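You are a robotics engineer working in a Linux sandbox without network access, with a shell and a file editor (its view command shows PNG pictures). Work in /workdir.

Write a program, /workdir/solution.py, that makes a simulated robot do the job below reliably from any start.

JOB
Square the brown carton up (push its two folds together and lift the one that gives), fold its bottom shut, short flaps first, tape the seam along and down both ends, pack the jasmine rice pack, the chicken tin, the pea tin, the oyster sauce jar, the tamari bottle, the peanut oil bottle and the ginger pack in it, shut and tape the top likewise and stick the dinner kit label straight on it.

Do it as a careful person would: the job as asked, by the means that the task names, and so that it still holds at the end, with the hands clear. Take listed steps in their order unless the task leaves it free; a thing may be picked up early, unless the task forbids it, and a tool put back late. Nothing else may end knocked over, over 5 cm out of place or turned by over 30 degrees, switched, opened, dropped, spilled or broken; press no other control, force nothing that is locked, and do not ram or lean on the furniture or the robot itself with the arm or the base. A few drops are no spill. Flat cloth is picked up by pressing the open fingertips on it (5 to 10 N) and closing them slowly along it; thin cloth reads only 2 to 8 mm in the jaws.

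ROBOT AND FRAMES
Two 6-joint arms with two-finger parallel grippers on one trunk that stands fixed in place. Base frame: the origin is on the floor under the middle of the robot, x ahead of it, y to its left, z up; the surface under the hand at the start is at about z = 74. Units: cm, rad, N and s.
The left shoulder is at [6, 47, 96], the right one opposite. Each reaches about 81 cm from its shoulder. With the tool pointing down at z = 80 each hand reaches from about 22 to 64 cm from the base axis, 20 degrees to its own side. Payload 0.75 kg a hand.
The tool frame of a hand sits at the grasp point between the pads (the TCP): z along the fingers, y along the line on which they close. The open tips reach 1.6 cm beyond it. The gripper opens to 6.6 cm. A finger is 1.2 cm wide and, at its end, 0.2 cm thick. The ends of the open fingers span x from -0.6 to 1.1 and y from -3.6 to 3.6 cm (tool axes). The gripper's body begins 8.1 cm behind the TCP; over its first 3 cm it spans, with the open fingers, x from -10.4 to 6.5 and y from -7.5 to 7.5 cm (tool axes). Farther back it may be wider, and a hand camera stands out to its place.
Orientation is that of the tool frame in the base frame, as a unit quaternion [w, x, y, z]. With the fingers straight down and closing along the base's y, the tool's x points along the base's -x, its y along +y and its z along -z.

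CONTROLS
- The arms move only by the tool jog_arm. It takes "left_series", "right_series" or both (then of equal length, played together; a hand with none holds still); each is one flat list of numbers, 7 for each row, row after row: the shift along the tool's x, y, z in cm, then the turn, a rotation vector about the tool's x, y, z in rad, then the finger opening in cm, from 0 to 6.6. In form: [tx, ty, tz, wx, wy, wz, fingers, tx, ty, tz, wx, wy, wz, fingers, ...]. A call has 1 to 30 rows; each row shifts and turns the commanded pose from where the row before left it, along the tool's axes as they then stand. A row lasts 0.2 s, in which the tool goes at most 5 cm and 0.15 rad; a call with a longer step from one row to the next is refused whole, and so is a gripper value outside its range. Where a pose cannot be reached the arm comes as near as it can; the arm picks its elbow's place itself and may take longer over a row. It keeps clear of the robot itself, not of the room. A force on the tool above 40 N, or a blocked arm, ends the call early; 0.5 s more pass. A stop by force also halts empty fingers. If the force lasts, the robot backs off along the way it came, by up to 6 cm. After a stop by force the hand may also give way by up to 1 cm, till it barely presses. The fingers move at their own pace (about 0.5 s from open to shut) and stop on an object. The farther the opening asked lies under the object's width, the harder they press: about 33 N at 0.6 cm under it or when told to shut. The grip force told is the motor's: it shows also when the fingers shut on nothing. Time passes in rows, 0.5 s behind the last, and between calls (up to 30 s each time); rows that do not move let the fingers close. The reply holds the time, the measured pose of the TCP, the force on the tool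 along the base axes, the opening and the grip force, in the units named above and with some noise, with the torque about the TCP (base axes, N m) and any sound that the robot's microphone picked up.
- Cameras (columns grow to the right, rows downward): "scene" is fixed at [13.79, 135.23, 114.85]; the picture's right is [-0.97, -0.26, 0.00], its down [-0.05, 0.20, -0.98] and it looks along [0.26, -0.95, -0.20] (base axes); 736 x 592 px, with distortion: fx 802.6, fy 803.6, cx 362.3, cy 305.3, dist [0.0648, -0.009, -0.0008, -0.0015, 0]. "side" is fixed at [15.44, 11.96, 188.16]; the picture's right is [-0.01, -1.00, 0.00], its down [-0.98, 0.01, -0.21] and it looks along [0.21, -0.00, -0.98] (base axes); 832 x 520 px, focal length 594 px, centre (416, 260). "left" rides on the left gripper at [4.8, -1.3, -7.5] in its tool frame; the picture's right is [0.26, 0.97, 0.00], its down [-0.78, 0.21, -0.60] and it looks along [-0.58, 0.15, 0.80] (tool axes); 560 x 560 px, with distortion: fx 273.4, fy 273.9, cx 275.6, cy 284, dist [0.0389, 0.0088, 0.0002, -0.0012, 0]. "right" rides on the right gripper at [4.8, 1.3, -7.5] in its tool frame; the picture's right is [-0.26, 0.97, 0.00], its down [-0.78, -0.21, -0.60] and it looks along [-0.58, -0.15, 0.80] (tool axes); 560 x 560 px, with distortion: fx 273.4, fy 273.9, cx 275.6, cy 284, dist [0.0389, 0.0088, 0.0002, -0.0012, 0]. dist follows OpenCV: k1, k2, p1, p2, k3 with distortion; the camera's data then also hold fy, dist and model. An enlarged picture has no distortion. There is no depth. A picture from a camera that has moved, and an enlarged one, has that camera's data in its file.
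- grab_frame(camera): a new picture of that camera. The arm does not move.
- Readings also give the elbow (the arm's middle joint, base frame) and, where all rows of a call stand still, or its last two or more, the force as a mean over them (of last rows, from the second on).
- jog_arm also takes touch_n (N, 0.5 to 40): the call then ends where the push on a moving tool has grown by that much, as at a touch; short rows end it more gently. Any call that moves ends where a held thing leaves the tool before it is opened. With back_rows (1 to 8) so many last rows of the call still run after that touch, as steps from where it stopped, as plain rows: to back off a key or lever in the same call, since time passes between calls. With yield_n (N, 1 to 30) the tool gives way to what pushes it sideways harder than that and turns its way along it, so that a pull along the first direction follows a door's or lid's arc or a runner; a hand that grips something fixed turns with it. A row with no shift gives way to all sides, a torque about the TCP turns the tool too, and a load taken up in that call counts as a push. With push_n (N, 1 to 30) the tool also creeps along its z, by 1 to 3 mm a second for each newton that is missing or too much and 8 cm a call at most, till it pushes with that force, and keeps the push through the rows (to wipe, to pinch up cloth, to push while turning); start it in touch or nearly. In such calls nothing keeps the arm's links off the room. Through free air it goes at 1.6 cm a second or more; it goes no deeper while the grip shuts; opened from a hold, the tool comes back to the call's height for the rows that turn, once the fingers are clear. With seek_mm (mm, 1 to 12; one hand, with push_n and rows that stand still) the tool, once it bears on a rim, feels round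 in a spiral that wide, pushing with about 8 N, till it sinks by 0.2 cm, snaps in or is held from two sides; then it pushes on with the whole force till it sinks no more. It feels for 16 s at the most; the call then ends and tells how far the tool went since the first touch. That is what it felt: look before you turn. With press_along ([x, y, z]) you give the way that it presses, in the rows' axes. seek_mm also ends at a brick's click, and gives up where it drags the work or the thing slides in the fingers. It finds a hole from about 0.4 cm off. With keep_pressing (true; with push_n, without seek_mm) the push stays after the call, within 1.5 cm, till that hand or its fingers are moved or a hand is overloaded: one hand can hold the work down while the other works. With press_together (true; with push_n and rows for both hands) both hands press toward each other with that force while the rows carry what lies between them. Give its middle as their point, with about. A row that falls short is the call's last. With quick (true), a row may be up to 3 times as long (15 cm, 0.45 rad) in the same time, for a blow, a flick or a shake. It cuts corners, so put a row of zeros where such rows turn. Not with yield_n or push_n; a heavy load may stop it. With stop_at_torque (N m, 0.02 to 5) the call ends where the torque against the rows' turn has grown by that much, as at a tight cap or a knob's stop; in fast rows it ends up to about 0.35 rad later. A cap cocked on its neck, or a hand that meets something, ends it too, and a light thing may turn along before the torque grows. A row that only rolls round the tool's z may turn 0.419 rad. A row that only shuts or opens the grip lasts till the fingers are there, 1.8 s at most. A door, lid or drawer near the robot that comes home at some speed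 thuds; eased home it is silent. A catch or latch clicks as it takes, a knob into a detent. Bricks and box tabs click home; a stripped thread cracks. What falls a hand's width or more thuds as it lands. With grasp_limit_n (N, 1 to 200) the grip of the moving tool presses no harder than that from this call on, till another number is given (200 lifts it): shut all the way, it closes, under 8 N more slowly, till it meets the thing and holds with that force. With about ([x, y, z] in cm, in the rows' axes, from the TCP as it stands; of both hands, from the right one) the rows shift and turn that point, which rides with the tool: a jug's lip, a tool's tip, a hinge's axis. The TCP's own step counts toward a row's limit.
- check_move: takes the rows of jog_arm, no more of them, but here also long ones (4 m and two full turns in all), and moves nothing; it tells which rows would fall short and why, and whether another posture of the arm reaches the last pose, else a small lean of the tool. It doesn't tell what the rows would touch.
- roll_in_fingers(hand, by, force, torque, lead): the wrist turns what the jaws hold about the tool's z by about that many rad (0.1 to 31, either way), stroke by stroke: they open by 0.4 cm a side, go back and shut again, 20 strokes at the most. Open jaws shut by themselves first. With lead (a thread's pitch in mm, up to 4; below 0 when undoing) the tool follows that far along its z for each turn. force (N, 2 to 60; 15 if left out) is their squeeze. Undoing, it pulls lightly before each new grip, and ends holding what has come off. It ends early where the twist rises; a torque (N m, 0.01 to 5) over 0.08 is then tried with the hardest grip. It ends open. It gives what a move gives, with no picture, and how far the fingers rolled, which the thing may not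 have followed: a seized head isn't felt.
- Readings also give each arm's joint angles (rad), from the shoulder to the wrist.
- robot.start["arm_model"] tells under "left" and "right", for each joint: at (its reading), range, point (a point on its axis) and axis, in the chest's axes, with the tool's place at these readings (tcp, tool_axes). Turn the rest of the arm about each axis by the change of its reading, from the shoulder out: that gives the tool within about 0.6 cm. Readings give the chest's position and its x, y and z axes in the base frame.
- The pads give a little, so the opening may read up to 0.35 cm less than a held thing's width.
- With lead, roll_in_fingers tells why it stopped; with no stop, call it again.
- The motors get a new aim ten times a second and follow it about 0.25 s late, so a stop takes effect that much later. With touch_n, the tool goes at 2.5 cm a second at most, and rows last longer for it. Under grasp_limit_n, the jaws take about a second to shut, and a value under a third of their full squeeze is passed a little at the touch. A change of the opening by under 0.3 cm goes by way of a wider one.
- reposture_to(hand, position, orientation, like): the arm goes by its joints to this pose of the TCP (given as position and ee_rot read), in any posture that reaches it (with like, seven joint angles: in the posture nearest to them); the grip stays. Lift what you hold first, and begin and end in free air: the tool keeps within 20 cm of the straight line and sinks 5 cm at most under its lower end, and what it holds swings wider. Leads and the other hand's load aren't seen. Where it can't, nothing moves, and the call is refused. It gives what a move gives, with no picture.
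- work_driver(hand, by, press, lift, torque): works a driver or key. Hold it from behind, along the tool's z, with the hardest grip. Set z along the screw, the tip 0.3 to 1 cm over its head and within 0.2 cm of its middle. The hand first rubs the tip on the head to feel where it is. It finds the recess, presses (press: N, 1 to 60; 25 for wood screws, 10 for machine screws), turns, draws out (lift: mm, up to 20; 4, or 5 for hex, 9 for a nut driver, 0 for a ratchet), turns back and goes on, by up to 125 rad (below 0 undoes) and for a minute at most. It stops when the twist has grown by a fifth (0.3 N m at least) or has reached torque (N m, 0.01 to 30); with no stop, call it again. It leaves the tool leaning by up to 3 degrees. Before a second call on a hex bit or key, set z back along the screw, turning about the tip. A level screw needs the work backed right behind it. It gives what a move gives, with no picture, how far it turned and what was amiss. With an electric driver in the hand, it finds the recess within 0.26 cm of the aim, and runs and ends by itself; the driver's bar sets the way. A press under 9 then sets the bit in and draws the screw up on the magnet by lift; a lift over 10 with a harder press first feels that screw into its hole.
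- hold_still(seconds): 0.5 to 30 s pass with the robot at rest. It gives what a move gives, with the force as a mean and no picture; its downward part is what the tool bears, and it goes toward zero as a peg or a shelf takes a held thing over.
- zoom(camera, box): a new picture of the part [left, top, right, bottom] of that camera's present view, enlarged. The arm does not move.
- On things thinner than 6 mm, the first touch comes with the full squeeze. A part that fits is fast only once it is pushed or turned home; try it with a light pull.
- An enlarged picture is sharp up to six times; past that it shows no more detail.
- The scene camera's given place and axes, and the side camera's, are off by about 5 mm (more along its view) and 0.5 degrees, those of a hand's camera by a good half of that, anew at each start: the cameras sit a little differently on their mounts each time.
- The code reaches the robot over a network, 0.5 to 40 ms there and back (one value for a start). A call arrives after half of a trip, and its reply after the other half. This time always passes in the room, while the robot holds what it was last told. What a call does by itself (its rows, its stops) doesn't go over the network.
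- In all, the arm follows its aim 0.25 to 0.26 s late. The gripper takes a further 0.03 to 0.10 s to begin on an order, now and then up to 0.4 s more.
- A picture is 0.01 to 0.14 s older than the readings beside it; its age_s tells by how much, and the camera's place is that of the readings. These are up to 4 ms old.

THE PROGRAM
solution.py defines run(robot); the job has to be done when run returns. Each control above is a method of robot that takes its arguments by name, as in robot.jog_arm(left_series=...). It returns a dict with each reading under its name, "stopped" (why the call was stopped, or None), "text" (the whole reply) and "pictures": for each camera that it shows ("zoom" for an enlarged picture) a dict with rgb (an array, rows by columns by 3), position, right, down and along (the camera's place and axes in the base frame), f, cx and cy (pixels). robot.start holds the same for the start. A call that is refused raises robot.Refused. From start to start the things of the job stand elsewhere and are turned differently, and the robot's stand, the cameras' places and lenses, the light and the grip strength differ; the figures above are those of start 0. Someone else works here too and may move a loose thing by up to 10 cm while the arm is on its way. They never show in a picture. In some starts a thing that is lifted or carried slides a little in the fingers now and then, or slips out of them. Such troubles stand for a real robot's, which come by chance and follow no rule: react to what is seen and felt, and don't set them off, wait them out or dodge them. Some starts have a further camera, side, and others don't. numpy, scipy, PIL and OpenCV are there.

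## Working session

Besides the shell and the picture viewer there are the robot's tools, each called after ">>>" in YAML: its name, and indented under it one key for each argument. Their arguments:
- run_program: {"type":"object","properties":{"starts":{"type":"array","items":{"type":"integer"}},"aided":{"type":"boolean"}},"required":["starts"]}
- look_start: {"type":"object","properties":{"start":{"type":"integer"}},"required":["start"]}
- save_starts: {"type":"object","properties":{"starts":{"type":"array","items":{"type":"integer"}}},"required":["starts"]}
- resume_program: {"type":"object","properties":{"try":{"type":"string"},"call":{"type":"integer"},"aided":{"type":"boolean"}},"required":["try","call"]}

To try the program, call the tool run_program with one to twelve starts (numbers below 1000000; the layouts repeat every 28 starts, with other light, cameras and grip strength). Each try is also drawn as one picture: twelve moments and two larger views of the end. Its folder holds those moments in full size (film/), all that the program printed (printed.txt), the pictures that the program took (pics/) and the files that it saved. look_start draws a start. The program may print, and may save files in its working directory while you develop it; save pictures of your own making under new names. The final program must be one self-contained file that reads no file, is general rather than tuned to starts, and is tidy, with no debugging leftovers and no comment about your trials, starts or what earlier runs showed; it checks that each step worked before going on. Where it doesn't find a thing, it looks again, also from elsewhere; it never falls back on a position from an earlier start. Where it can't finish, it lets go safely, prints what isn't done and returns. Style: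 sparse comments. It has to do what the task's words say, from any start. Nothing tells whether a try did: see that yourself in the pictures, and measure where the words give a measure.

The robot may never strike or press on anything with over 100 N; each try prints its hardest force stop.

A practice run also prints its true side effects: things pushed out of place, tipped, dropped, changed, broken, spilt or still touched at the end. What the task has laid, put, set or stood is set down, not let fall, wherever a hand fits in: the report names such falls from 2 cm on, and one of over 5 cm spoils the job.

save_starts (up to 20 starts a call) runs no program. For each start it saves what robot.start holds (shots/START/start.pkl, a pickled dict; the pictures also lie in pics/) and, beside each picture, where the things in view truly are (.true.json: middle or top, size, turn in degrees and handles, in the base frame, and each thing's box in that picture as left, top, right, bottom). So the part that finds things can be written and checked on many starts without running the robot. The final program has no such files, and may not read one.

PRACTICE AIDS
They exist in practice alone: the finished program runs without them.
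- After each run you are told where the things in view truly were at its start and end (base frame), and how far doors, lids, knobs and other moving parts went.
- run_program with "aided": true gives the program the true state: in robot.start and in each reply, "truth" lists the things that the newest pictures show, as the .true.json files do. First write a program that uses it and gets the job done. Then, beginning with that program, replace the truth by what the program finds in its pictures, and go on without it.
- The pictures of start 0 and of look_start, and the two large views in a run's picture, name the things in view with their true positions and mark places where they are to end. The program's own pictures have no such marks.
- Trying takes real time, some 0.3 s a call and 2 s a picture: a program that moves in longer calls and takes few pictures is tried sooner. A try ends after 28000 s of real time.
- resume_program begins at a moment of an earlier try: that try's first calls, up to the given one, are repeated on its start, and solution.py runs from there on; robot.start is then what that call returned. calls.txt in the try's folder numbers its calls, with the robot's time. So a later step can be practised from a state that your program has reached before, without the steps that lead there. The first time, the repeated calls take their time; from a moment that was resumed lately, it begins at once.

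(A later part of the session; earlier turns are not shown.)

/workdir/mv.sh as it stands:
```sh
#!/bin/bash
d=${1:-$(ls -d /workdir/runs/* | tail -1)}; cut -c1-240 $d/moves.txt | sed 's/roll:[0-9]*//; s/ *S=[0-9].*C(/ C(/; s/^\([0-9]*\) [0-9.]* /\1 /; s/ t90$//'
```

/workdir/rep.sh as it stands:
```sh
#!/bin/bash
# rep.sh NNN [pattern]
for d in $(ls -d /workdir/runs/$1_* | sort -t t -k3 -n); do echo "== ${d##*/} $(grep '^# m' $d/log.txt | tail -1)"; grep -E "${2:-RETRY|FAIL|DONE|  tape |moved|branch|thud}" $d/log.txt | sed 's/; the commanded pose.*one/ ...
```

>>> run_program:
  starts: [3,6,7,8,9,16,20,26]
  aided: true

```text
start 3: the program ran to its end; ended at 380 s after 257 calls; force stops 0; side effects: kit carton left bottom is still touched; picture: runs/072_start3/film.png
truly, at the start (base frame, cm): brown carton middle [45.2, -3.2, 74.2], turned -85.0 degrees; jasmine rice pack middle [32.3, 29.1, 78.4], turned 124.0 degrees; brown carton inside top [40.3, -3.6, 82.3], turned -85.0 degrees; chicken tin middle [34.4, 16.8, 77.0], turned 97.0 degrees; pea tin middle [44.2, 26.3, 77.7], turned 137.0 degrees; oyster sauce jar middle [61.2, 18.0, 77.3], turned 109.0 degrees; tamari bottle middle [55.9, 35.0, 78.5], turned 18.0 degrees; peanut oil bottle middle [43.9, 35.5, 78.0], turned 144.0 degrees; ginger pack middle [53.5, 25.4, 77.0], turned -131.0 degrees; dinner kit label middle [70.6, -29.9, 81.5], turned -113.0 degrees; brown carton left bottom flap middle [35.8, -0.9, 74.8], turned to 0.0 degrees (shut 90.0, open 0.0); brown carton front bottom flap middle [35.6, -4.0, 74.2], turned to 0.0 degrees (shut 90.0, open 0.0); brown carton back bottom flap middle [37.0, -19.9, 75.1], turned to 0.0 degrees (shut 90.0, open 0.0); brown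 carton left wall middle [45.0, -0.2, 74.8], turned to 2.0 degrees (shut 90.0, open 0.0); brown carton back wall middle [46.6, -19.1, 75.1], turned to 178.0 degrees (shut 90.0, open 0.0); brown carton left top flap middle [54.2, 0.6, 74.8], turned to 0.0 degrees (shut 90.0, open 0.0)
truly, at the end (base frame, cm): brown carton middle [46.4, 4.7, 92.2], turned 145.0 degrees; jasmine rice pack middle [30.7, 45.4, 78.4], turned 177.0 degrees; brown carton inside top [40.9, -2.9, 94.0], turned 145.0 degrees; chicken tin middle [39.9, 45.2, 77.0], turned 152.0 degrees; pea tin middle [53.7, 45.0, 77.7], turned 167.0 degrees; oyster sauce jar middle [30.4, 37.7, 77.3], turned 42.0 degrees; tamari bottle middle [61.1, 45.0, 78.5], turned 25.0 degrees; peanut oil bottle middle [46.0, 45.1, 78.0], turned 163.0 degrees; ginger pack middle [54.4, 36.1, 77.0], turned -14.0 degrees; dinner kit label middle [70.6, -29.9, 81.5], turned -113.0 degrees; brown carton left bottom flap middle [50.3, -11.3, 98.1], turned to -2.7 degrees (shut 90.0, open 0.0); brown carton back bottom flap middle [37.4, -11.8, 95.6], turned to -3.1 degrees (shut 90.0, open 0.0); brown carton right bottom flap middle [32.0, 1.7, 98.1], turned to 1.2 degrees (shut 90.0, open 0.0); brown carton left wall middle [52.0, -8.6, 89.4], turned to 98.0 degrees (shut 90.0, open 0.0); brown carton front bottom flap middle [44.5, 2.1, 101.3], turned to -1.4 degrees (shut 90.0, open 0.0); brown carton back wall middle [39.4, -9.0, 86.6], turned to 82.0 degrees (shut 90.0, open 0.0)
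truly, parts that move: brown carton left bottom flap turns from 90 (shut) to 0 (open) degrees: 0 at the start, -2.8 to 5.6 on the way, -2.7 at the end; brown carton front bottom flap turns from 90 (shut) to 0 (open) degrees: 0 at the start, -4.3 to 2.5 on the way, -1.4 at the end; brown carton back bottom flap turns from 90 (shut) to 0 (open) degrees: 0 at the start, -14.5 to 0 on the way, -3.1 at the end; brown carton left wall turns from 90 (shut) to 0 (open) degrees: 2 at the start, 2 to 135 on the way, 98 at the end; brown carton back wall turns from 90 (shut) to 0 (open) degrees: 178 at the start, 82 to 178 on the way, 82 at the end; brown carton left top flap turns from 90 (shut) to 0 (open) degrees: 0 at the start, -1.3 to 0 on the way, -1.3 at the end; brown carton front top flap turns from 90 (shut) to 0 (open) degrees: 0 at the start, 0 to 0 on the way, 0 at the end; brown carton right wall turns from 90 (shut) to 0 (open) degrees: 2 at the start, 2 to 135 on the way, 98.2 at the end
something slipped out of the fingers
the carton does not look as it should

start 6: the program ran to its end; ended at 304 s after 197 calls; force stops 0; side effects: kit carton left bottom is still touched; picture: runs/072_start6/film.png
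truly, at the start (base frame, cm): brown carton middle [47.7, -1.4, 74.2], turned -97.0 degrees; jasmine rice pack middle [61.1, 34.0, 78.4], turned 84.0 degrees; brown carton inside top [42.8, -0.9, 82.3], turned -97.0 degrees; chicken tin middle [62.9, 16.3, 77.0], turned -8.0 degrees; pea tin middle [43.9, 30.1, 77.7], turned 3.0 degrees; oyster sauce jar middle [39.8, 18.7, 77.3], turned -5.0 degrees; tamari bottle middle [53.1, 26.5, 78.5], turned -163.0 degrees; peanut oil bottle middle [33.0, 30.6, 78.0], turned 175.0 degrees; ginger pack middle [38.7, 40.8, 77.0], turned 10.0 degrees; dinner kit label middle [72.6, -29.8, 81.5], turned -62.0 degrees; brown carton front bottom flap middle [38.1, -0.3, 74.2], turned to 0.0 degrees (shut 90.0, open 0.0); brown carton left bottom flap middle [38.9, 2.6, 74.8], turned to 0.0 degrees (shut 90.0, open 0.0); brown carton back bottom flap middle [36.2, -16.2, 75.1], turned to 0.0 degrees (shut 90.0, open 0.0); brown carton left wall middle [48.1, 1.6, 74.8], turned to 2.0 degrees (shut 90.0, open 0.0); brown carton right bottom flap middle [36.3, -19.2, 74.5], turned to -0.0 degrees (shut 90.0, open 0.0); brown carton back wall middle [45.8, -17.3, 75.1], turned to 178.0 degrees (shut 90.0, open 0.0)
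truly, at the end (base frame, cm): brown carton middle [45.8, 4.2, 92.1], turned 148.0 degrees; jasmine rice pack middle [61.1, 34.0, 78.4], turned 84.0 degrees; brown carton inside top [40.8, -3.7, 93.8], turned 148.0 degrees; chicken tin middle [30.7, 45.3, 77.0], turned 79.0 degrees; pea tin middle [45.7, 45.2, 77.7], turned 19.0 degrees; oyster sauce jar middle [53.4, 45.1, 77.3], turned 28.0 degrees; tamari bottle middle [30.6, 37.9, 78.5], turned -155.0 degrees; peanut oil bottle middle [33.0, 30.6, 78.0], turned 175.0 degrees; ginger pack middle [38.7, 40.8, 77.0], turned 10.0 degrees; dinner kit label middle [72.6, -29.8, 81.5], turned -62.0 degrees; brown carton left bottom flap middle [50.1, -11.4, 97.8], turned to -1.7 degrees (shut 90.0, open 0.0); brown carton back bottom flap middle [36.9, -12.4, 95.3], turned to -1.3 degrees (shut 90.0, open 0.0); brown carton left wall middle [51.7, -8.6, 89.2], turned to 94.7 degrees (shut 90.0, open 0.0); brown carton front bottom flap middle [44.0, 1.4, 101.1], turned to -1.3 degrees (shut 90.0, open 0.0); brown carton back wall middle [38.8, -9.4, 86.3], turned to 85.3 degrees (shut 90.0, open 0.0); brown carton right bottom flap middle [31.0, 0.6, 97.8], turned to -1.4 degrees (shut 90.0, open 0.0)
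truly, parts that move: brown carton front bottom flap turns from 90 (shut) to 0 (open) degrees: 0 at the start, -3.4 to 14.5 on the way, -1.3 at the end; brown carton left bottom flap turns from 90 (shut) to 0 (open) degrees: 0 at the start, -3.1 to 4.5 on the way, -1.7 at the end; brown carton back bottom flap turns from 90 (shut) to 0 (open) degrees: 0 at the start, -12.2 to 0 on the way, -1.3 at the end; brown carton left wall turns from 90 (shut) to 0 (open) degrees: 2 at the start, 2 to 135 on the way, 94.7 at the end; brown carton right bottom flap turns from 90 (shut) to 0 (open) degrees: -0 at the start, -8.1 to 6.8 on the way, -1.4 at the end; brown carton back wall turns from 90 (shut) to 0 (open) degrees: 178 at the start, 85.3 to 178 on the way, 85.3 at the end; brown carton left top flap turns from 90 (shut) to 0 (open) degrees: 0 at the start, -0.7 to 0 on the way, -0.7 at the end; brown carton right wall turns from 90 (shut) to 0 (open) degrees: 2 at the start, 2 to 135 on the way, 96.1 at the end
the carton does not look as it should

start 7: the program ran to its end; ended at 916 s after 538 calls; force stops 0; side effects: kit gun is still touched; picture: runs/072_start7/film.png
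truly, at the start (base frame, cm): brown carton middle [31.4, -13.7, 74.2], turned -82.0 degrees; jasmine rice pack middle [41.8, 15.9, 78.4], turned -72.0 degrees; brown carton inside top [26.5, -14.4, 82.3], turned -82.0 degrees; chicken tin middle [48.7, 25.0, 77.0], turned -36.0 degrees; pea tin middle [52.9, 5.0, 77.7], turned 32.0 degrees; oyster sauce jar middle [55.2, 16.2, 77.3], turned 0.0 degrees; tamari bottle middle [44.5, 6.5, 78.5], turned -63.0 degrees; peanut oil bottle middle [59.0, 27.7, 78.0], turned 60.0 degrees; ginger pack middle [31.9, 16.5, 77.0], turned -57.0 degrees; dinner kit label middle [68.5, -42.0, 81.5], turned -113.0 degrees; flame ring middle [45.4, 69.0, 74.6], turned -90.0 degrees; burner cap middle [54.1, 69.0, 74.6], turned -90.0 degrees; burner head middle [36.7, 60.3, 75.2], turned -125.0 degrees; flame ring middle [45.4, 60.3, 74.6], turned -90.0 degrees; brown carton back wall middle [33.6, -29.6, 75.1], turned to 178.0 degrees (shut 90.0, open 0.0); brown carton back top flap middle [43.2, -28.2, 75.1], turned to 0.0 degrees (shut 90.0, open 0.0)
truly, at the end (base frame, cm): brown carton middle [43.4, 6.5, 79.7], turned -23.0 degrees; jasmine rice pack middle [32.3, 0.0, 79.1], turned -23.0 degrees; brown carton inside top [40.3, -1.0, 74.8], turned -23.0 degrees; chicken tin middle [46.7, -0.5, 77.7], turned 51.0 degrees; pea tin middle [45.2, -7.1, 78.4], turned 17.0 degrees; oyster sauce jar middle [40.5, -1.9, 77.8], turned 42.0 degrees; tamari bottle middle [34.5, 5.4, 79.2], turned -7.0 degrees; peanut oil bottle middle [36.9, -5.1, 78.3], turned -3.0 degrees; ginger pack middle [40.7, 4.0, 77.5], turned -113.0 degrees; dinner kit label middle [68.5, -42.0, 81.5], turned -113.0 degrees; red tape gun middle [39.6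, -0.6, 101.0], turned -35.0 degrees; brown carton front top flap middle [41.9, 2.8, 85.3], turned to 90.3 degrees (shut 90.0, open 0.0); brown carton back top flap middle [38.1, -4.5, 85.3], turned to 90.3 degrees (shut 90.0, open 0.0); brown carton left top flap middle [33.4, 1.8, 84.9], turned to 90.0 degrees (shut 90.0, open 0.0); brown carton right top flap middle [46.6, -3.5, 84.9], turned to 90.0 degrees (shut 90.0, open 0.0); brown carton left wall middle [29.7, 3.5, 79.7], turned to 92.2 degrees (shut 90.0, open 0.0)
truly, parts that move: brown carton back wall turns from 90 (shut) to 0 (open) degrees: 178 at the start, 83.6 to 178 on the way, 87.8 at the end; brown carton back top flap turns from 90 (shut) to 0 (open) degrees: 0 at the start, -119 to 90.3 on the way, 90.3 at the end; brown carton front top flap turns from 90 (shut) to 0 (open) degrees: 0 at the start, -110 to 90.3 on the way, 90.3 at the end; brown carton left wall turns from 90 (shut) to 0 (open) degrees: 2 at the start, 2 to 135 on the way, 92.2 at the end; brown carton left top flap turns from 90 (shut) to 0 (open) degrees: 0 at the start, -112.2 to 95 on the way, 90 at the end; brown carton back bottom flap turns from 90 (shut) to 0 (open) degrees: 0 at the start, -7.2 to 90.4 on the way, 90 at the end; brown carton front bottom flap turns from 90 (shut) to 0 (open) degrees: 0 at the start, -1.8 to 90.4 on the way, 90 at the end; brown carton left bottom flap turns from 90 (shut) to 0 (open) degrees: 0 at the start, -3.4 to 143.5 on the way, 89.7 at the end
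left hand out of reach, approached as far as the arm can
left hand out of reach, approached as far as the arm can

start 8: the program ran to its end; ended at 962 s after 525 calls; force stops 0; side effects: none; picture: runs/072_start8/film.png
truly, at the start (base frame, cm): brown carton middle [45.7, 2.4, 74.2], turned -88.0 degrees; jasmine rice pack middle [36.3, 42.6, 78.4], turned 129.0 degrees; brown carton inside top [40.7, 2.2, 82.3], turned -88.0 degrees; chicken tin middle [44.3, 22.6, 77.0], turned -81.0 degrees; pea tin middle [45.7, 31.3, 77.7], turned 81.0 degrees; oyster sauce jar middle [37.2, 31.0, 77.3], turned -149.0 degrees; tamari bottle middle [63.2, 31.7, 78.5], turned 43.0 degrees; peanut oil bottle middle [53.1, 31.0, 78.0], turned 31.0 degrees; ginger pack middle [28.6, 30.3, 77.0], turned -58.0 degrees; dinner kit label middle [75.2, -33.0, 81.5], turned -116.0 degrees; brown carton back bottom flap middle [36.6, -13.9, 75.1], turned to 0.0 degrees (shut 90.0, open 0.0); brown carton front bottom flap middle [36.0, 2.1, 74.2], turned to 0.0 degrees (shut 90.0, open 0.0); brown carton left bottom flap middle [36.3, 5.1, 74.8], turned to 0.0 degrees (shut 90.0, open 0.0); brown carton right bottom flap middle [37.1, -16.9, 74.5], turned to -0.0 degrees (shut 90.0, open 0.0); brown carton back wall middle [46.2, -13.6, 75.1], turned to 178.0 degrees (shut 90.0, open 0.0); brown carton left wall middle [45.6, 5.4, 74.8], turned to 2.0 degrees (shut 90.0, open 0.0)
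truly, at the end (base frame, cm): brown carton middle [42.5, 7.4, 79.7], turned -22.0 degrees; jasmine rice pack middle [31.6, 0.8, 79.1], turned 158.0 degrees; chicken tin middle [46.1, 0.8, 77.7], turned 34.0 degrees; pea tin middle [44.1, -4.8, 78.4], turned 73.0 degrees; oyster sauce jar middle [39.9, -0.8, 77.8], turned -39.0 degrees; tamari bottle middle [33.4, 6.1, 79.2], turned 39.0 degrees; peanut oil bottle middle [36.1, -4.4, 78.3], turned -31.0 degrees; ginger pack middle [39.7, 4.6, 77.5], turned -113.0 degrees; dinner kit label middle [75.2, -33.0, 81.5], turned -116.0 degrees; brown carton right top flap middle [45.8, -2.6, 84.9], turned to 90.0 degrees (shut 90.0, open 0.0); brown carton right wall middle [49.5, -4.3, 79.7], turned to 92.1 degrees (shut 90.0, open 0.0); knob bezel middle [41.7, 58.7, 74.4], turned -90.0 degrees; brown carton back top flap middle [37.3, -3.8, 85.3], turned to 90.1 degrees (shut 90.0, open 0.0); red tape gun middle [48.3, -40.0, 76.9], turned -5.0 degrees; stove knob middle [49.7, 59.2, 75.4], turned -60.0 degrees; brown carton front top flap middle [41.0, 3.6, 85.3], turned to 90.3 degrees (shut 90.0, open 0.0)
truly, parts that move: brown carton back bottom flap turns from 90 (shut) to 0 (open) degrees: 0 at the start, -13.5 to 90.4 on the way, 90 at the end; brown carton front bottom flap turns from 90 (shut) to 0 (open) degrees: 0 at the start, -4.4 to 90.4 on the way, 90 at the end; brown carton left bottom flap turns from 90 (shut) to 0 (open) degrees: 0 at the start, -2.9 to 143.1 on the way, 89.8 at the end; brown carton right bottom flap turns from 90 (shut) to 0 (open) degrees: -0 at the start, -1.8 to 151.8 on the way, 89.8 at the end; brown carton back wall turns from 90 (shut) to 0 (open) degrees: 178 at the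 start, 45 to 178 on the way, 87.9 at the end; brown carton left wall turns from 90 (shut) to 0 (open) degrees: 2 at the start, 2 to 135 on the way, 92.2 at the end; brown carton right wall turns from 90 (shut) to 0 (open) degrees: 2 at the start, 2 to 92.3 on the way, 92.1 at the end; brown carton left top flap turns from 90 (shut) to 0 (open) degrees: 0 at the start, -120.2 to 98.4 on the way, 90 at the end
right hand out of reach, approached as far as the arm can

start 9: the program ran to its end; ended at 342 s after 226 calls; force stops 1, the hardest at 40 N; side effects: kit carton left bottom is still touched; kit carton right bottom is still touched; picture: runs/072_start9/film.png
truly, at the start (base frame, cm): brown carton middle [37.5, -6.5, 74.2], turned -72.0 degrees; jasmine rice pack middle [54.2, 27.5, 78.4], turned -95.0 degrees; brown carton inside top [32.8, -8.0, 82.3], turned -72.0 degrees; chicken tin middle [32.6, 24.9, 77.0], turned 120.0 degrees; pea tin middle [66.4, 31.6, 77.7], turned -157.0 degrees; oyster sauce jar middle [38.2, 12.6, 77.3], turned 178.0 degrees; tamari bottle middle [59.8, 9.7, 78.5], turned 167.0 degrees; peanut oil bottle middle [40.6, 23.1, 78.0], turned 67.0 degrees; ginger pack middle [51.5, 12.5, 77.0], turned 1.0 degrees; dinner kit label middle [71.7, -42.1, 81.5], turned -125.0 degrees; brown carton left bottom flap middle [27.8, -6.5, 74.8], turned to 0.0 degrees (shut 90.0, open 0.0); brown carton front bottom flap middle [28.4, -9.5, 74.2], turned to 0.0 degrees (shut 90.0, open 0.0); brown carton left wall middle [36.6, -3.6, 74.8], turned to 2.0 degrees (shut 90.0, open 0.0); brown carton back bottom flap middle [33.4, -24.7, 75.1], turned to 0.0 degrees (shut 90.0, open 0.0); brown carton back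 wall middle [42.5, -21.7, 75.1], turned to 178.0 degrees (shut 90.0, open 0.0); brown carton left top flap middle [45.4, -0.7, 74.8], turned to 0.0 degrees (shut 90.0, open 0.0)
truly, at the end (base frame, cm): brown carton middle [43.0, -0.3, 87.6], turned 158.0 degrees; jasmine rice pack middle [30.7, 35.2, 78.4], turned -25.0 degrees; brown carton inside top [39.9, -7.9, 92.6], turned 158.0 degrees; chicken tin middle [32.6, 24.9, 77.0], turned 120.0 degrees; pea tin middle [66.4, 31.6, 77.7], turned -157.0 degrees; oyster sauce jar middle [39.9, 35.3, 77.3], turned -152.0 degrees; tamari bottle middle [47.2, 35.2, 78.5], turned -157.0 degrees; peanut oil bottle middle [54.8, 35.3, 78.0], turned 86.0 degrees; ginger pack middle [39.6, 27.8, 77.0], turned 155.0 degrees; dinner kit label middle [71.7, -42.1, 81.5], turned -125.0 degrees; brown carton right bottom flap middle [32.9, -5.2, 92.4], turned to 95.3 degrees (shut 90.0, open 0.0); brown carton left bottom flap middle [50.0, -11.9, 96.9], turned to 0.7 degrees (shut 90.0, open 0.0); brown carton right wall middle [29.2, -3.6, 87.6], turned to 87.6 degrees (shut 90.0, open 0.0); brown carton back bottom flap middle [36.3, -15.3, 97.3], turned to -1.1 degrees (shut 90.0, open 0.0); brown carton back wall middle [36.3, -15.2, 87.6], turned to 92.4 degrees (shut 90.0, open 0.0); brown carton left wall middle [50.0, -11.9, 87.6], turned to 87.6 degrees (shut 90.0, open 0.0)
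truly, parts that move: brown carton left bottom flap turns from 90 (shut) to 0 (open) degrees: 0 at the start, -3.2 to 2.7 on the way, 0.7 at the end; brown carton front bottom flap turns from 90 (shut) to 0 (open) degrees: 0 at the start, -1.8 to 0.2 on the way, -1.5 at the end; brown carton left wall turns from 90 (shut) to 0 (open) degrees: 2 at the start, 2 to 135 on the way, 87.6 at the end; brown carton back bottom flap turns from 90 (shut) to 0 (open) degrees: 0 at the start, -12.2 to 0 on the way, -1.1 at the end; brown carton back wall turns from 90 (shut) to 0 (open) degrees: 178 at the start, 88.2 to 178 on the way, 92.4 at the end; brown carton left top flap turns from 90 (shut) to 0 (open) degrees: 0 at the start, -1.4 to 0 on the way, -1.4 at the end; brown carton front top flap turns from 90 (shut) to 0 (open) degrees: 0 at the start, 0 to 0.2 on the way, 0.2 at the end; brown carton back top flap turns from 90 (shut) to 0 (open) degrees: 0 at the start, 0 to 0 on the way, 0 at the end
something slipped out of the fingers
stopped in row 14 (left hand): the force on the tool passed its limit at 40 N (the readings are from after the stop); the commanded pose is now the measured one

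start 16: the program ran to its end; ended at 954 s after 551 calls; force stops 1, the hardest at 40 N; side effects: kit carton back top is still touched; kit carton front top is still touched; kit gun is still touched; picture: runs/072_start16/film.png
truly, at the start (base frame, cm): brown carton middle [30.1, -13.0, 74.2], turned -83.0 degrees; jasmine rice pack middle [61.4, -10.8, 78.4], turned -49.0 degrees; brown carton inside top [25.1, -13.6, 82.3], turned -83.0 degrees; chicken tin middle [33.2, 16.0, 77.0], turned 112.0 degrees; pea tin middle [55.3, 13.7, 77.7], turned -7.0 degrees; oyster sauce jar middle [46.9, 5.0, 77.3], turned 41.0 degrees; tamari bottle middle [42.9, 13.9, 78.5], turned 45.0 degrees; peanut oil bottle middle [30.8, 28.2, 78.0], turned -54.0 degrees; ginger pack middle [37.3, 5.4, 77.0], turned -71.0 degrees; dinner kit label middle [72.0, -46.7, 81.5], turned -88.0 degrees; brown carton left top flap middle [38.9, -8.9, 74.8], turned to 0.0 degrees (shut 90.0, open 0.0); brown carton left wall middle [29.7, -10.0, 74.8], turned to 2.0 degrees (shut 90.0, open 0.0); brown carton front top flap middle [39.6, -11.9, 74.2], turned to 0.0 degrees (shut 90.0, open 0.0); brown carton back wall middle [31.9, -28.9, 75.1], turned to 178.0 degrees (shut 90.0, open 0.0); brown carton left bottom flap middle [20.5, -11.1, 74.8], turned to 0.0 degrees (shut 90.0, open 0.0); brown carton front bottom flap middle [20.5, -14.1, 74.2], turned to 0.0 degrees (shut 90.0, open 0.0)
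truly, at the end (base frame, cm): brown carton middle [43.2, 6.3, 79.7], turned -23.0 degrees; jasmine rice pack middle [31.4, 0.3, 79.1], turned -24.0 degrees; brown carton inside top [40.0, -1.2, 74.8], turned -23.0 degrees; chicken tin middle [46.2, -0.4, 77.7], turned -153.0 degrees; pea tin middle [44.6, -6.8, 78.4], turned 55.0 degrees; oyster sauce jar middle [40.6, -2.1, 77.8], turned 70.0 degrees; tamari bottle middle [34.2, 5.4, 79.2], turned 75.0 degrees; peanut oil bottle middle [36.7, -5.2, 78.3], turned -142.0 degrees; ginger pack middle [40.3, 3.5, 77.5], turned 67.0 degrees; dinner kit label middle [72.0, -46.7, 81.5], turned -88.0 degrees; brown carton left top flap middle [33.1, 1.5, 84.9], turned to 90.0 degrees (shut 90.0, open 0.0); red tape gun middle [62.8, -10.2, 89.0], turned 154.0 degrees; brown carton front top flap middle [41.6, 2.6, 85.3], turned to 90.3 degrees (shut 90.0, open 0.0); brown carton left wall middle [29.4, 3.3, 79.7], turned to 92.3 degrees (shut 90.0, open 0.0); brown carton back top flap middle [37.8, -4.7, 85.3], turned to 90.2 degrees (shut 90.0, open 0.0); brown carton left bottom flap middle [33.1, 1.5, 74.5], turned to 89.8 degrees (shut 90.0, open 0.0)
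truly, parts that move: brown carton left top flap turns from 90 (shut) to 0 (open) degrees: 0 at the start, -118.7 to 101.9 on the way, 90 at the end; brown carton left wall turns from 90 (shut) to 0 (open) degrees: 2 at the start, 2 to 135 on the way, 92.3 at the end; brown carton front top flap turns from 90 (shut) to 0 (open) degrees: 0 at the start, -115.9 to 90.3 on the way, 90.3 at the end; brown carton back wall turns from 90 (shut) to 0 (open) degrees: 178 at the start, 85.3 to 178 on the way, 87.7 at the end; brown carton left bottom flap turns from 90 (shut) to 0 (open) degrees: 0 at the start, -5.5 to 146.9 on the way, 89.8 at the end; brown carton front bottom flap turns from 90 (shut) to 0 (open) degrees: 0 at the start, -1.4 to 90.4 on the way, 90 at the end; brown carton right wall turns from 90 (shut) to 0 (open) degrees: 2 at the start, 2 to 135 on the way, 92.3 at the end; brown carton right top flap turns from 90 (shut) to 0 (open) degrees: -0 at the start, -111.1 to 101.2 on the way, 90 at the end
something slipped out of the fingers
stopped in row 6 (right hand): the force on the tool passed its limit at 40 N (the readings are from after the stop); the commanded pose is now the measured one

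start 20: the program ran to its end; ended at 490 s after 282 calls; force stops 1, the hardest at 40 N; side effects: kit carton back bottom is still touched; kit carton front bottom is still touched; kit gun is still touched; picture: runs/072_start20/film.png
truly, at the start (base frame, cm): brown carton middle [39.7, 8.0, 74.2], turned -90.0 degrees; jasmine rice pack middle [58.8, 29.3, 78.4], turned -133.0 degrees; brown carton inside top [34.7, 8.0, 82.3], turned -90.0 degrees; chicken tin middle [58.4, 9.9, 77.0], turned 156.0 degrees; pea tin middle [57.4, 47.0, 77.7], turned 44.0 degrees; oyster sauce jar middle [32.5, 31.1, 77.3], turned 40.0 degrees; tamari bottle middle [41.8, 33.1, 78.5], turned -3.0 degrees; peanut oil bottle middle [44.5, 50.3, 78.0], turned 162.0 degrees; ginger pack middle [23.9, 29.5, 77.0], turned -174.0 degrees; dinner kit label middle [61.7, -31.0, 81.5], turned -90.0 degrees; brown carton back bottom flap middle [30.1, -8.0, 75.1], turned to 0.0 degrees (shut 90.0, open 0.0); brown carton front bottom flap middle [30.1, 8.0, 74.2], turned to 0.0 degrees (shut 90.0, open 0.0); brown carton left bottom flap middle [30.5, 11.0, 74.8], turned to 0.0 degrees (shut 90.0, open 0.0); brown carton back wall middle [39.7, -8.0, 75.1], turned to 178.0 degrees (shut 90.0, open 0.0); brown carton left wall middle [39.7, 11.0, 74.8], turned to 2.0 degrees (shut 90.0, open 0.0); brown carton back top flap middle [49.3, -8.0, 75.1], turned to 0.0 degrees (shut 90.0, open 0.0)
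truly, at the end (base frame, cm): brown carton middle [44.1, 1.4, 87.7], turned 157.0 degrees; jasmine rice pack middle [24.7, 49.5, 78.4], turned -171.0 degrees; brown carton inside top [40.9, -6.2, 92.6], turned 157.0 degrees; chicken tin middle [34.2, 49.6, 77.0], turned -35.0 degrees; pea tin middle [57.4, 47.0, 77.7], turned 44.0 degrees; oyster sauce jar middle [25.2, 42.2, 77.3], turned 152.0 degrees; tamari bottle middle [40.0, 45.2, 78.5], turned 20.0 degrees; peanut oil bottle middle [44.5, 50.3, 78.0], turned 162.0 degrees; ginger pack middle [23.9, 29.5, 77.0], turned -174.0 degrees; dinner kit label middle [61.7, -31.0, 81.5], turned -90.0 degrees; brown carton right bottom flap middle [34.7, -3.4, 92.6], turned to 92.8 degrees (shut 90.0, open 0.0); red tape gun middle [64.9, -15.5, 98.5], turned 159.0 degrees; brown carton front bottom flap middle [42.5, -2.4, 93.4], turned to 88.5 degrees (shut 90.0, open 0.0); brown carton right wall middle [30.9, -2.0, 87.6], turned to 92.2 degrees (shut 90.0, open 0.0); brown carton back bottom flap middle [39.9, -10.2, 93.3], turned to 89.3 degrees (shut 90.0, open 0.0); brown carton back wall middle [38.4, -14.0, 87.7], turned to 87.8 degrees (shut 90.0, open 0.0)
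truly, parts that move: brown carton back bottom flap turns from 90 (shut) to 0 (open) degrees: 0 at the start, -9.5 to 90.3 on the way, 89.3 at the end; brown carton front bottom flap turns from 90 (shut) to 0 (open) degrees: 0 at the start, -2.8 to 90.3 on the way, 88.5 at the end; brown carton left bottom flap turns from 90 (shut) to 0 (open) degrees: 0 at the start, -2.9 to 139.5 on the way, 90 at the end; brown carton back wall turns from 90 (shut) to 0 (open) degrees: 178 at the start, 86.2 to 178 on the way, 87.8 at the end; brown carton left wall turns from 90 (shut) to 0 (open) degrees: 2 at the start, 2 to 135 on the way, 92.3 at the end; brown carton back top flap turns from 90 (shut) to 0 (open) degrees: 0 at the start, 0 to 0 on the way, 0 at the end; brown carton left top flap turns from 90 (shut) to 0 (open) degrees: 0 at the start, -1.4 to 0 on the way, -1.3 at the end; brown carton front top flap turns from 90 (shut) to 0 (open) degrees: 0 at the start, 0 to 0 on the way, 0 at the end
the carton did not open
the carton did not open
stopped in row 6 (right hand): the force on the tool passed its limit at 40 N (the readings are from after the stop); the commanded pose is now the measured one

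start 26: the program ran to its end; ended at 364 s after 213 calls; force stops 1, the hardest at 40 N; side effects: kit carton back bottom is still touched; kit carton front bottom is still touched; picture: runs/072_start26/film.png
truly, at the start (base frame, cm): brown carton middle [44.7, 8.0, 74.2], turned -90.0 degrees; jasmine rice pack middle [31.3, 38.6, 78.4], turned 162.0 degrees; brown carton inside top [39.7, 8.0, 82.3], turned -90.0 degrees; chicken tin middle [53.1, 30.5, 77.0], turned 168.0 degrees; pea tin middle [63.1, 13.4, 77.7], turned 106.0 degrees; oyster sauce jar middle [35.6, 47.8, 77.3], turned -118.0 degrees; tamari bottle middle [61.1, 44.0, 78.5], turned 158.0 degrees; peanut oil bottle middle [52.9, 22.9, 78.0], turned 94.0 degrees; ginger pack middle [38.9, 40.2, 77.0], turned 29.0 degrees; dinner kit label middle [66.7, -31.0, 81.5], turned -90.0 degrees; brown carton back bottom flap middle [35.1, -8.0, 75.1], turned to 0.0 degrees (shut 90.0, open 0.0); brown carton front bottom flap middle [35.1, 8.0, 74.2], turned to 0.0 degrees (shut 90.0, open 0.0); brown carton left bottom flap middle [35.5, 11.0, 74.8], turned to 0.0 degrees (shut 90.0, open 0.0); brown carton back wall middle [44.7, -8.0, 75.1], turned to 178.0 degrees (shut 90.0, open 0.0); brown carton left wall middle [44.7, 11.0, 74.8], turned to 2.0 degrees (shut 90.0, open 0.0); brown carton back top flap middle [54.3, -8.0, 75.1], turned to 0.0 degrees (shut 90.0, open 0.0)
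truly, at the end (base frame, cm): brown carton middle [45.0, 1.9, 87.6], turned 155.0 degrees; jasmine rice pack middle [31.3, 38.6, 78.4], turned 162.0 degrees; brown carton inside top [41.5, -5.4, 92.6], turned 155.0 degrees; chicken tin middle [42.7, 50.5, 77.0], turned -149.0 degrees; pea tin middle [51.9, 50.5, 77.7], turned 170.0 degrees; oyster sauce jar middle [35.6, 47.8, 77.3], turned -118.0 degrees; tamari bottle middle [61.1, 44.0, 78.5], turned 158.0 degrees; peanut oil bottle middle [30.6, 50.6, 78.0], turned 127.0 degrees; ginger pack middle [59.3, 50.2, 77.0], turned 4.0 degrees; dinner kit label middle [66.7, -31.0, 81.5], turned -90.0 degrees; brown carton back bottom flap middle [38.7, -11.2, 96.8], turned to 26.8 degrees (shut 90.0, open 0.0); brown carton front bottom flap middle [44.3, 0.5, 96.9], turned to 23.3 degrees (shut 90.0, open 0.0); brown carton back wall middle [37.9, -12.8, 87.6], turned to 90.3 degrees (shut 90.0, open 0.0); brown carton left bottom flap middle [47.9, -8.5, 93.2], turned to 83.8 degrees (shut 90.0, open 0.0); brown carton right bottom flap middle [35.0, -2.4, 92.7], turned to 90.7 degrees (shut 90.0, open 0.0); brown carton right wall middle [31.3, -0.7, 87.6], turned to 89.7 degrees (shut 90.0, open 0.0)
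truly, parts that move: brown carton back bottom flap turns from 90 (shut) to 0 (open) degrees: 0 at the start, -10.7 to 26.8 on the way, 26.8 at the end; brown carton front bottom flap turns from 90 (shut) to 0 (open) degrees: 0 at the start, -2.1 to 23.3 on the way, 23.3 at the end; brown carton left bottom flap turns from 90 (shut) to 0 (open) degrees: 0 at the start, -1.5 to 136.8 on the way, 83.8 at the end; brown carton back wall turns from 90 (shut) to 0 (open) degrees: 178 at the start, 87.7 to 178 on the way, 90.3 at the end; brown carton left wall turns from 90 (shut) to 0 (open) degrees: 2 at the start, 2 to 135 on the way, 88.5 at the end; brown carton back top flap turns from 90 (shut) to 0 (open) degrees: 0 at the start, 0 to 0 on the way, 0 at the end; brown carton left top flap turns from 90 (shut) to 0 (open) degrees: 0 at the start, -1.4 to 0 on the way, -1.3 at the end; brown carton front top flap turns from 90 (shut) to 0 (open) degrees: 0 at the start, 0 to 0.1 on the way, 0.1 at the end
stopped in row 8 (right hand): the force on the tool passed its limit at 40 N (the readings are from after the stop); the commanded pose is now the measured one
```

```bash
cd /workdir; ./rep.sh 072 | cut -c1-250; for s in 7 8 9 16 20 26; do echo == $s; ./mv.sh runs/072_start$s | grep -v FAIL | tail -4 | cut -c1-200; done
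```

```text
== 072_start3 # m5 call 235 t 346 real 791 stand it up
  RETRY 99 something slipped out of the fingers [('<lambda>', 1728), ('make_room', 1282), ('make_handy', 1173), ('set_aside', 1163), ('place', 1121)]
FAIL 5 square it Trouble('the carton does not look as it should') [('attempt', 1776), ('square', 1380), ('measure', 1052)]
== 072_start6 # m5 call 175 t 266 real 620 stand it up
FAIL 5 square it Trouble('the carton does not look as it should') [('attempt', 1776), ('square', 1380), ('measure', 1052)]
== 072_start7 # m19 call 505 t 855 real 2024 fold the top
  sight 100 q0.06 moved inf chic(-0.6,0.0)
  tape 653000000024677877778 344444444 997000000 1
  RETRY 371 left hand out of reach, approached as far as the arm can [('<lambda>', 1739), ('pack', 1195), ('pick', 1105)]
  sight 512 q0.79 moved 1.2 tape(-1.4,0.4)-0
FAIL 19 tape the top Trouble('left hand out of reach, approached as far as the arm can') [('tape', 1646), ('reach', 571), ('travel', 565), ('play', 617), ('require', 21)]
== 072_start8 # m19 call 473 t 848 real 2152 fold the top
  tape 440049987888999999999 433333344 000000000 1
FAIL 19 tape the top Trouble('right hand out of reach, approached as far as the arm can') [('measure', 1043), ('look', 943), ('travel', 565), ('play', 617), ('require', 21)]
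== 072_start9 # m6 call 223 t 337 real 756 square it
  RETRY 100 something slipped out of the fingers [('<lambda>', 1728), ('make_room', 1282), ('make_handy', 1173), ('set_aside', 1163), ('place', 1121)]
FAIL 6 fold the bottom Trouble('stopped in row 14 (left hand): the force on the tool passed its limit at 40 N') [('fold_short_flap', 1397), ('move', 497), ('move', 633), ('play', 617), ('require', 21)]
== 072_start16 # m19 call 524 t 906 real 2346 fold the top
  tape 001088998899899999999 000001444 999999999 2
  RETRY 366 something slipped out of the fingers [('<lambda>', 1739), ('pack', 1195), ('place', 1121)]
  sight 380 q0.51 moved 1.2 jasm(0.9,-0.5)2
FAIL 19 tape the top Trouble('stopped in row 6 (right hand): the force on the tool passed its limit at 40 N') [('swing', 1616), ('move', 497), ('move', 633), ('play', 617), ('require', 21)]
== 072_start20 # m7 call 255 t 446 real 988 fold the bottom
  RETRY 162 the carton did not open [('open_up', 1333)]
  RETRY 178 the carton did not open [('open_up', 1333)]
FAIL 7 tape the bottom Trouble('stopped in row 6 (right hand): the force on the tool passed its limit at 40 N') [('swing', 1616), ('move', 497), ('move', 633), ('play', 617), ('require', 21)]
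== 072_start26 # m6 call 189 t 292 real 662 square it
FAIL 6 fold the bottom Trouble('stopped in row 8 (right hand): the force on the tool passed its limit at 40 N') [('shut_bottom', 1444), ('both', 637), ('move', 633), ('play', 617), ('require', 21)]
== 7
  -- 536 {'heard': 'rip'}
536 tape:1645  | r (37.5,1.3,105.8) e(0.1,-0.2,0.5) F[7, 5, 11] g2.18 R(-4.3,-0.2,1.7)T(-4.8,0.0,1.3)t89 P8-2.3 C(43.4,6.5,79.7) y-23
  -- 537 {'left hand out of reach, approached as far as the arm can': "row 9 (row 9: the arm can't take that pose from this posture; short by 1.5 cm and 0.07 rad)"}
537 tape:1646 | l (37.8,12.5,105.7) e(0.0,0.0,0.0) F[1, -1, -1] g6.59 C(43.4,6.5,79.7) y-23
== 8
523 tape:1659 | l (33.7,42.1,107.7) e(-0.1,0.1,0.1) F[6, -2, 3] g6.6 C(42.5,7.4,79.7) y-22
  -- 524 {'right hand out of reach, approached as far as the arm can': "row 17 (row 17: the arm can't take that pose from this posture; short by 1.2 cm and 0.07 rad)"}
524 tape:1660 measure:1043 look:943 | r (56.2,-22.9,111.7) e(0.0,0.0,0.0) F[7, 4, -1] g6.56 C(42.5,7.4,79.7) y-22
 measure 524 sup 0.55/96 at(38.6,-0.4) y-22 S88 [90, 90, 90, 90] err(-0.6,-0.4,0.1)-0 | S=92 bt=90 ft=90 rt=90
== 9
# m6 call 223 t 337 real 756 square it
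224 shut_bottom:1426 fold_short_flap:1396 | l (26.3,-4.5,103.4) e(0.1,-0.3,-0.9) F[1, -2, 4] g0.02 C(42.8,-0.1,87.6) y159
  !! 225 stopped in row 14 (left hand): the force on the tool passed its limit at 40 N (the readings are from after the stop); the commanded pose is now the measured one
225 shut_bottom:1426 fold_short_flap:1397 | l (31.5,-7.9,94.7) e(0.0,0.0,0.0) F[-4, 7, -3] g0.02 C(43.0,-0.3,87.6) y158
== 16
549 tape:1639 swing:1616 | r (64.3,-10.3,95.7) e(-0.1,0.6,-1.0) F[1, 0, -10] g2.42 R(11.9,0.4,-1.1)T(13.5,1.6,-3.9)t93 C(43.2,6.3,79.7) y-23
  !! 550 stopped in row 6 (right hand): the force on the tool passed its limit at 40 N (the readings are from after the stop); the commanded pose is now the measured one
  -- 550 {'heard': 'snap'}
550 tape:1640 swing:1616 | r (63.9,-10.2,94.1) e(0.0,0.0,0.0) F[-13, -4, -2] g2.4 R(11.5,-0.2,-2.5)T(12.7,1.0,-5.1)t91 C(43.2,6.3,79.7) y-23
== 20
279 tape:1637  | r (65.0,-15.7,103.5) e(-0.5,0.3,-0.1) F[6, -2, -10] g2.35 R(11.2,-0.3,0.1)T(12.6,0.3,-1.8)t92 P5-2.0 C(44.0,1.3,87.8) y157
280 tape:1639 swing:1616 | r (65.6,-15.6,103.9) e(-0.0,0.5,0.1) F[-1, 0, -9] g2.24 R(12.2,0.3,-0.3)T(12.7,1.3,-1.3)t92 C(44.0,1.3,87.8) y157
  !! 281 stopped in row 6 (right hand): the force on the tool passed its limit at 40 N (the readings are from after the stop); the commanded pose is now the measured one
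281 tape:1640 swing:1616 | r (65.6,-15.6,102.3) e(0.0,0.0,0.0) F[-11, -3, -5] g2.2 R(12.4,-0.1,-2.0)T(12.8,0.6,-2.8)t89 C(44.1,1.4,87.7) y157
== 26
210 shut_bottom:1442 | r (34.5,-18.2,101.1) e(-0.2,-0.0,-0.0) F[1, -2, 3] g6.59 C(43.1,1.3,87.6) y157
211 shut_bottom:1443 | l (44.8,5.0,100.5) e(0.0,-0.2,0.4) F[1, 0, 2] g6.6 | r (35.1,-16.9,100.0) e(-0.2,-0.1,-0.1) F[-7, -5, -1] g6.59 C(43.1,1.3,87.6) y157
  !! 212 stopped in row 8 (right hand): the force on the tool passed its limit at 40 N (the readings are from after the stop); the commanded pose is now the measured one
212 shut_bottom:1444 | l (44.8,1.7,100.0) e(0.0,0.0,0.0) F[-5, 8, -1] g6.58 | r (38.7,-11.6,99.3) e(0.0,0.0,0.0) F[4, 2, 5] g6.59 C(45.0,1.9,87.6) y155
```

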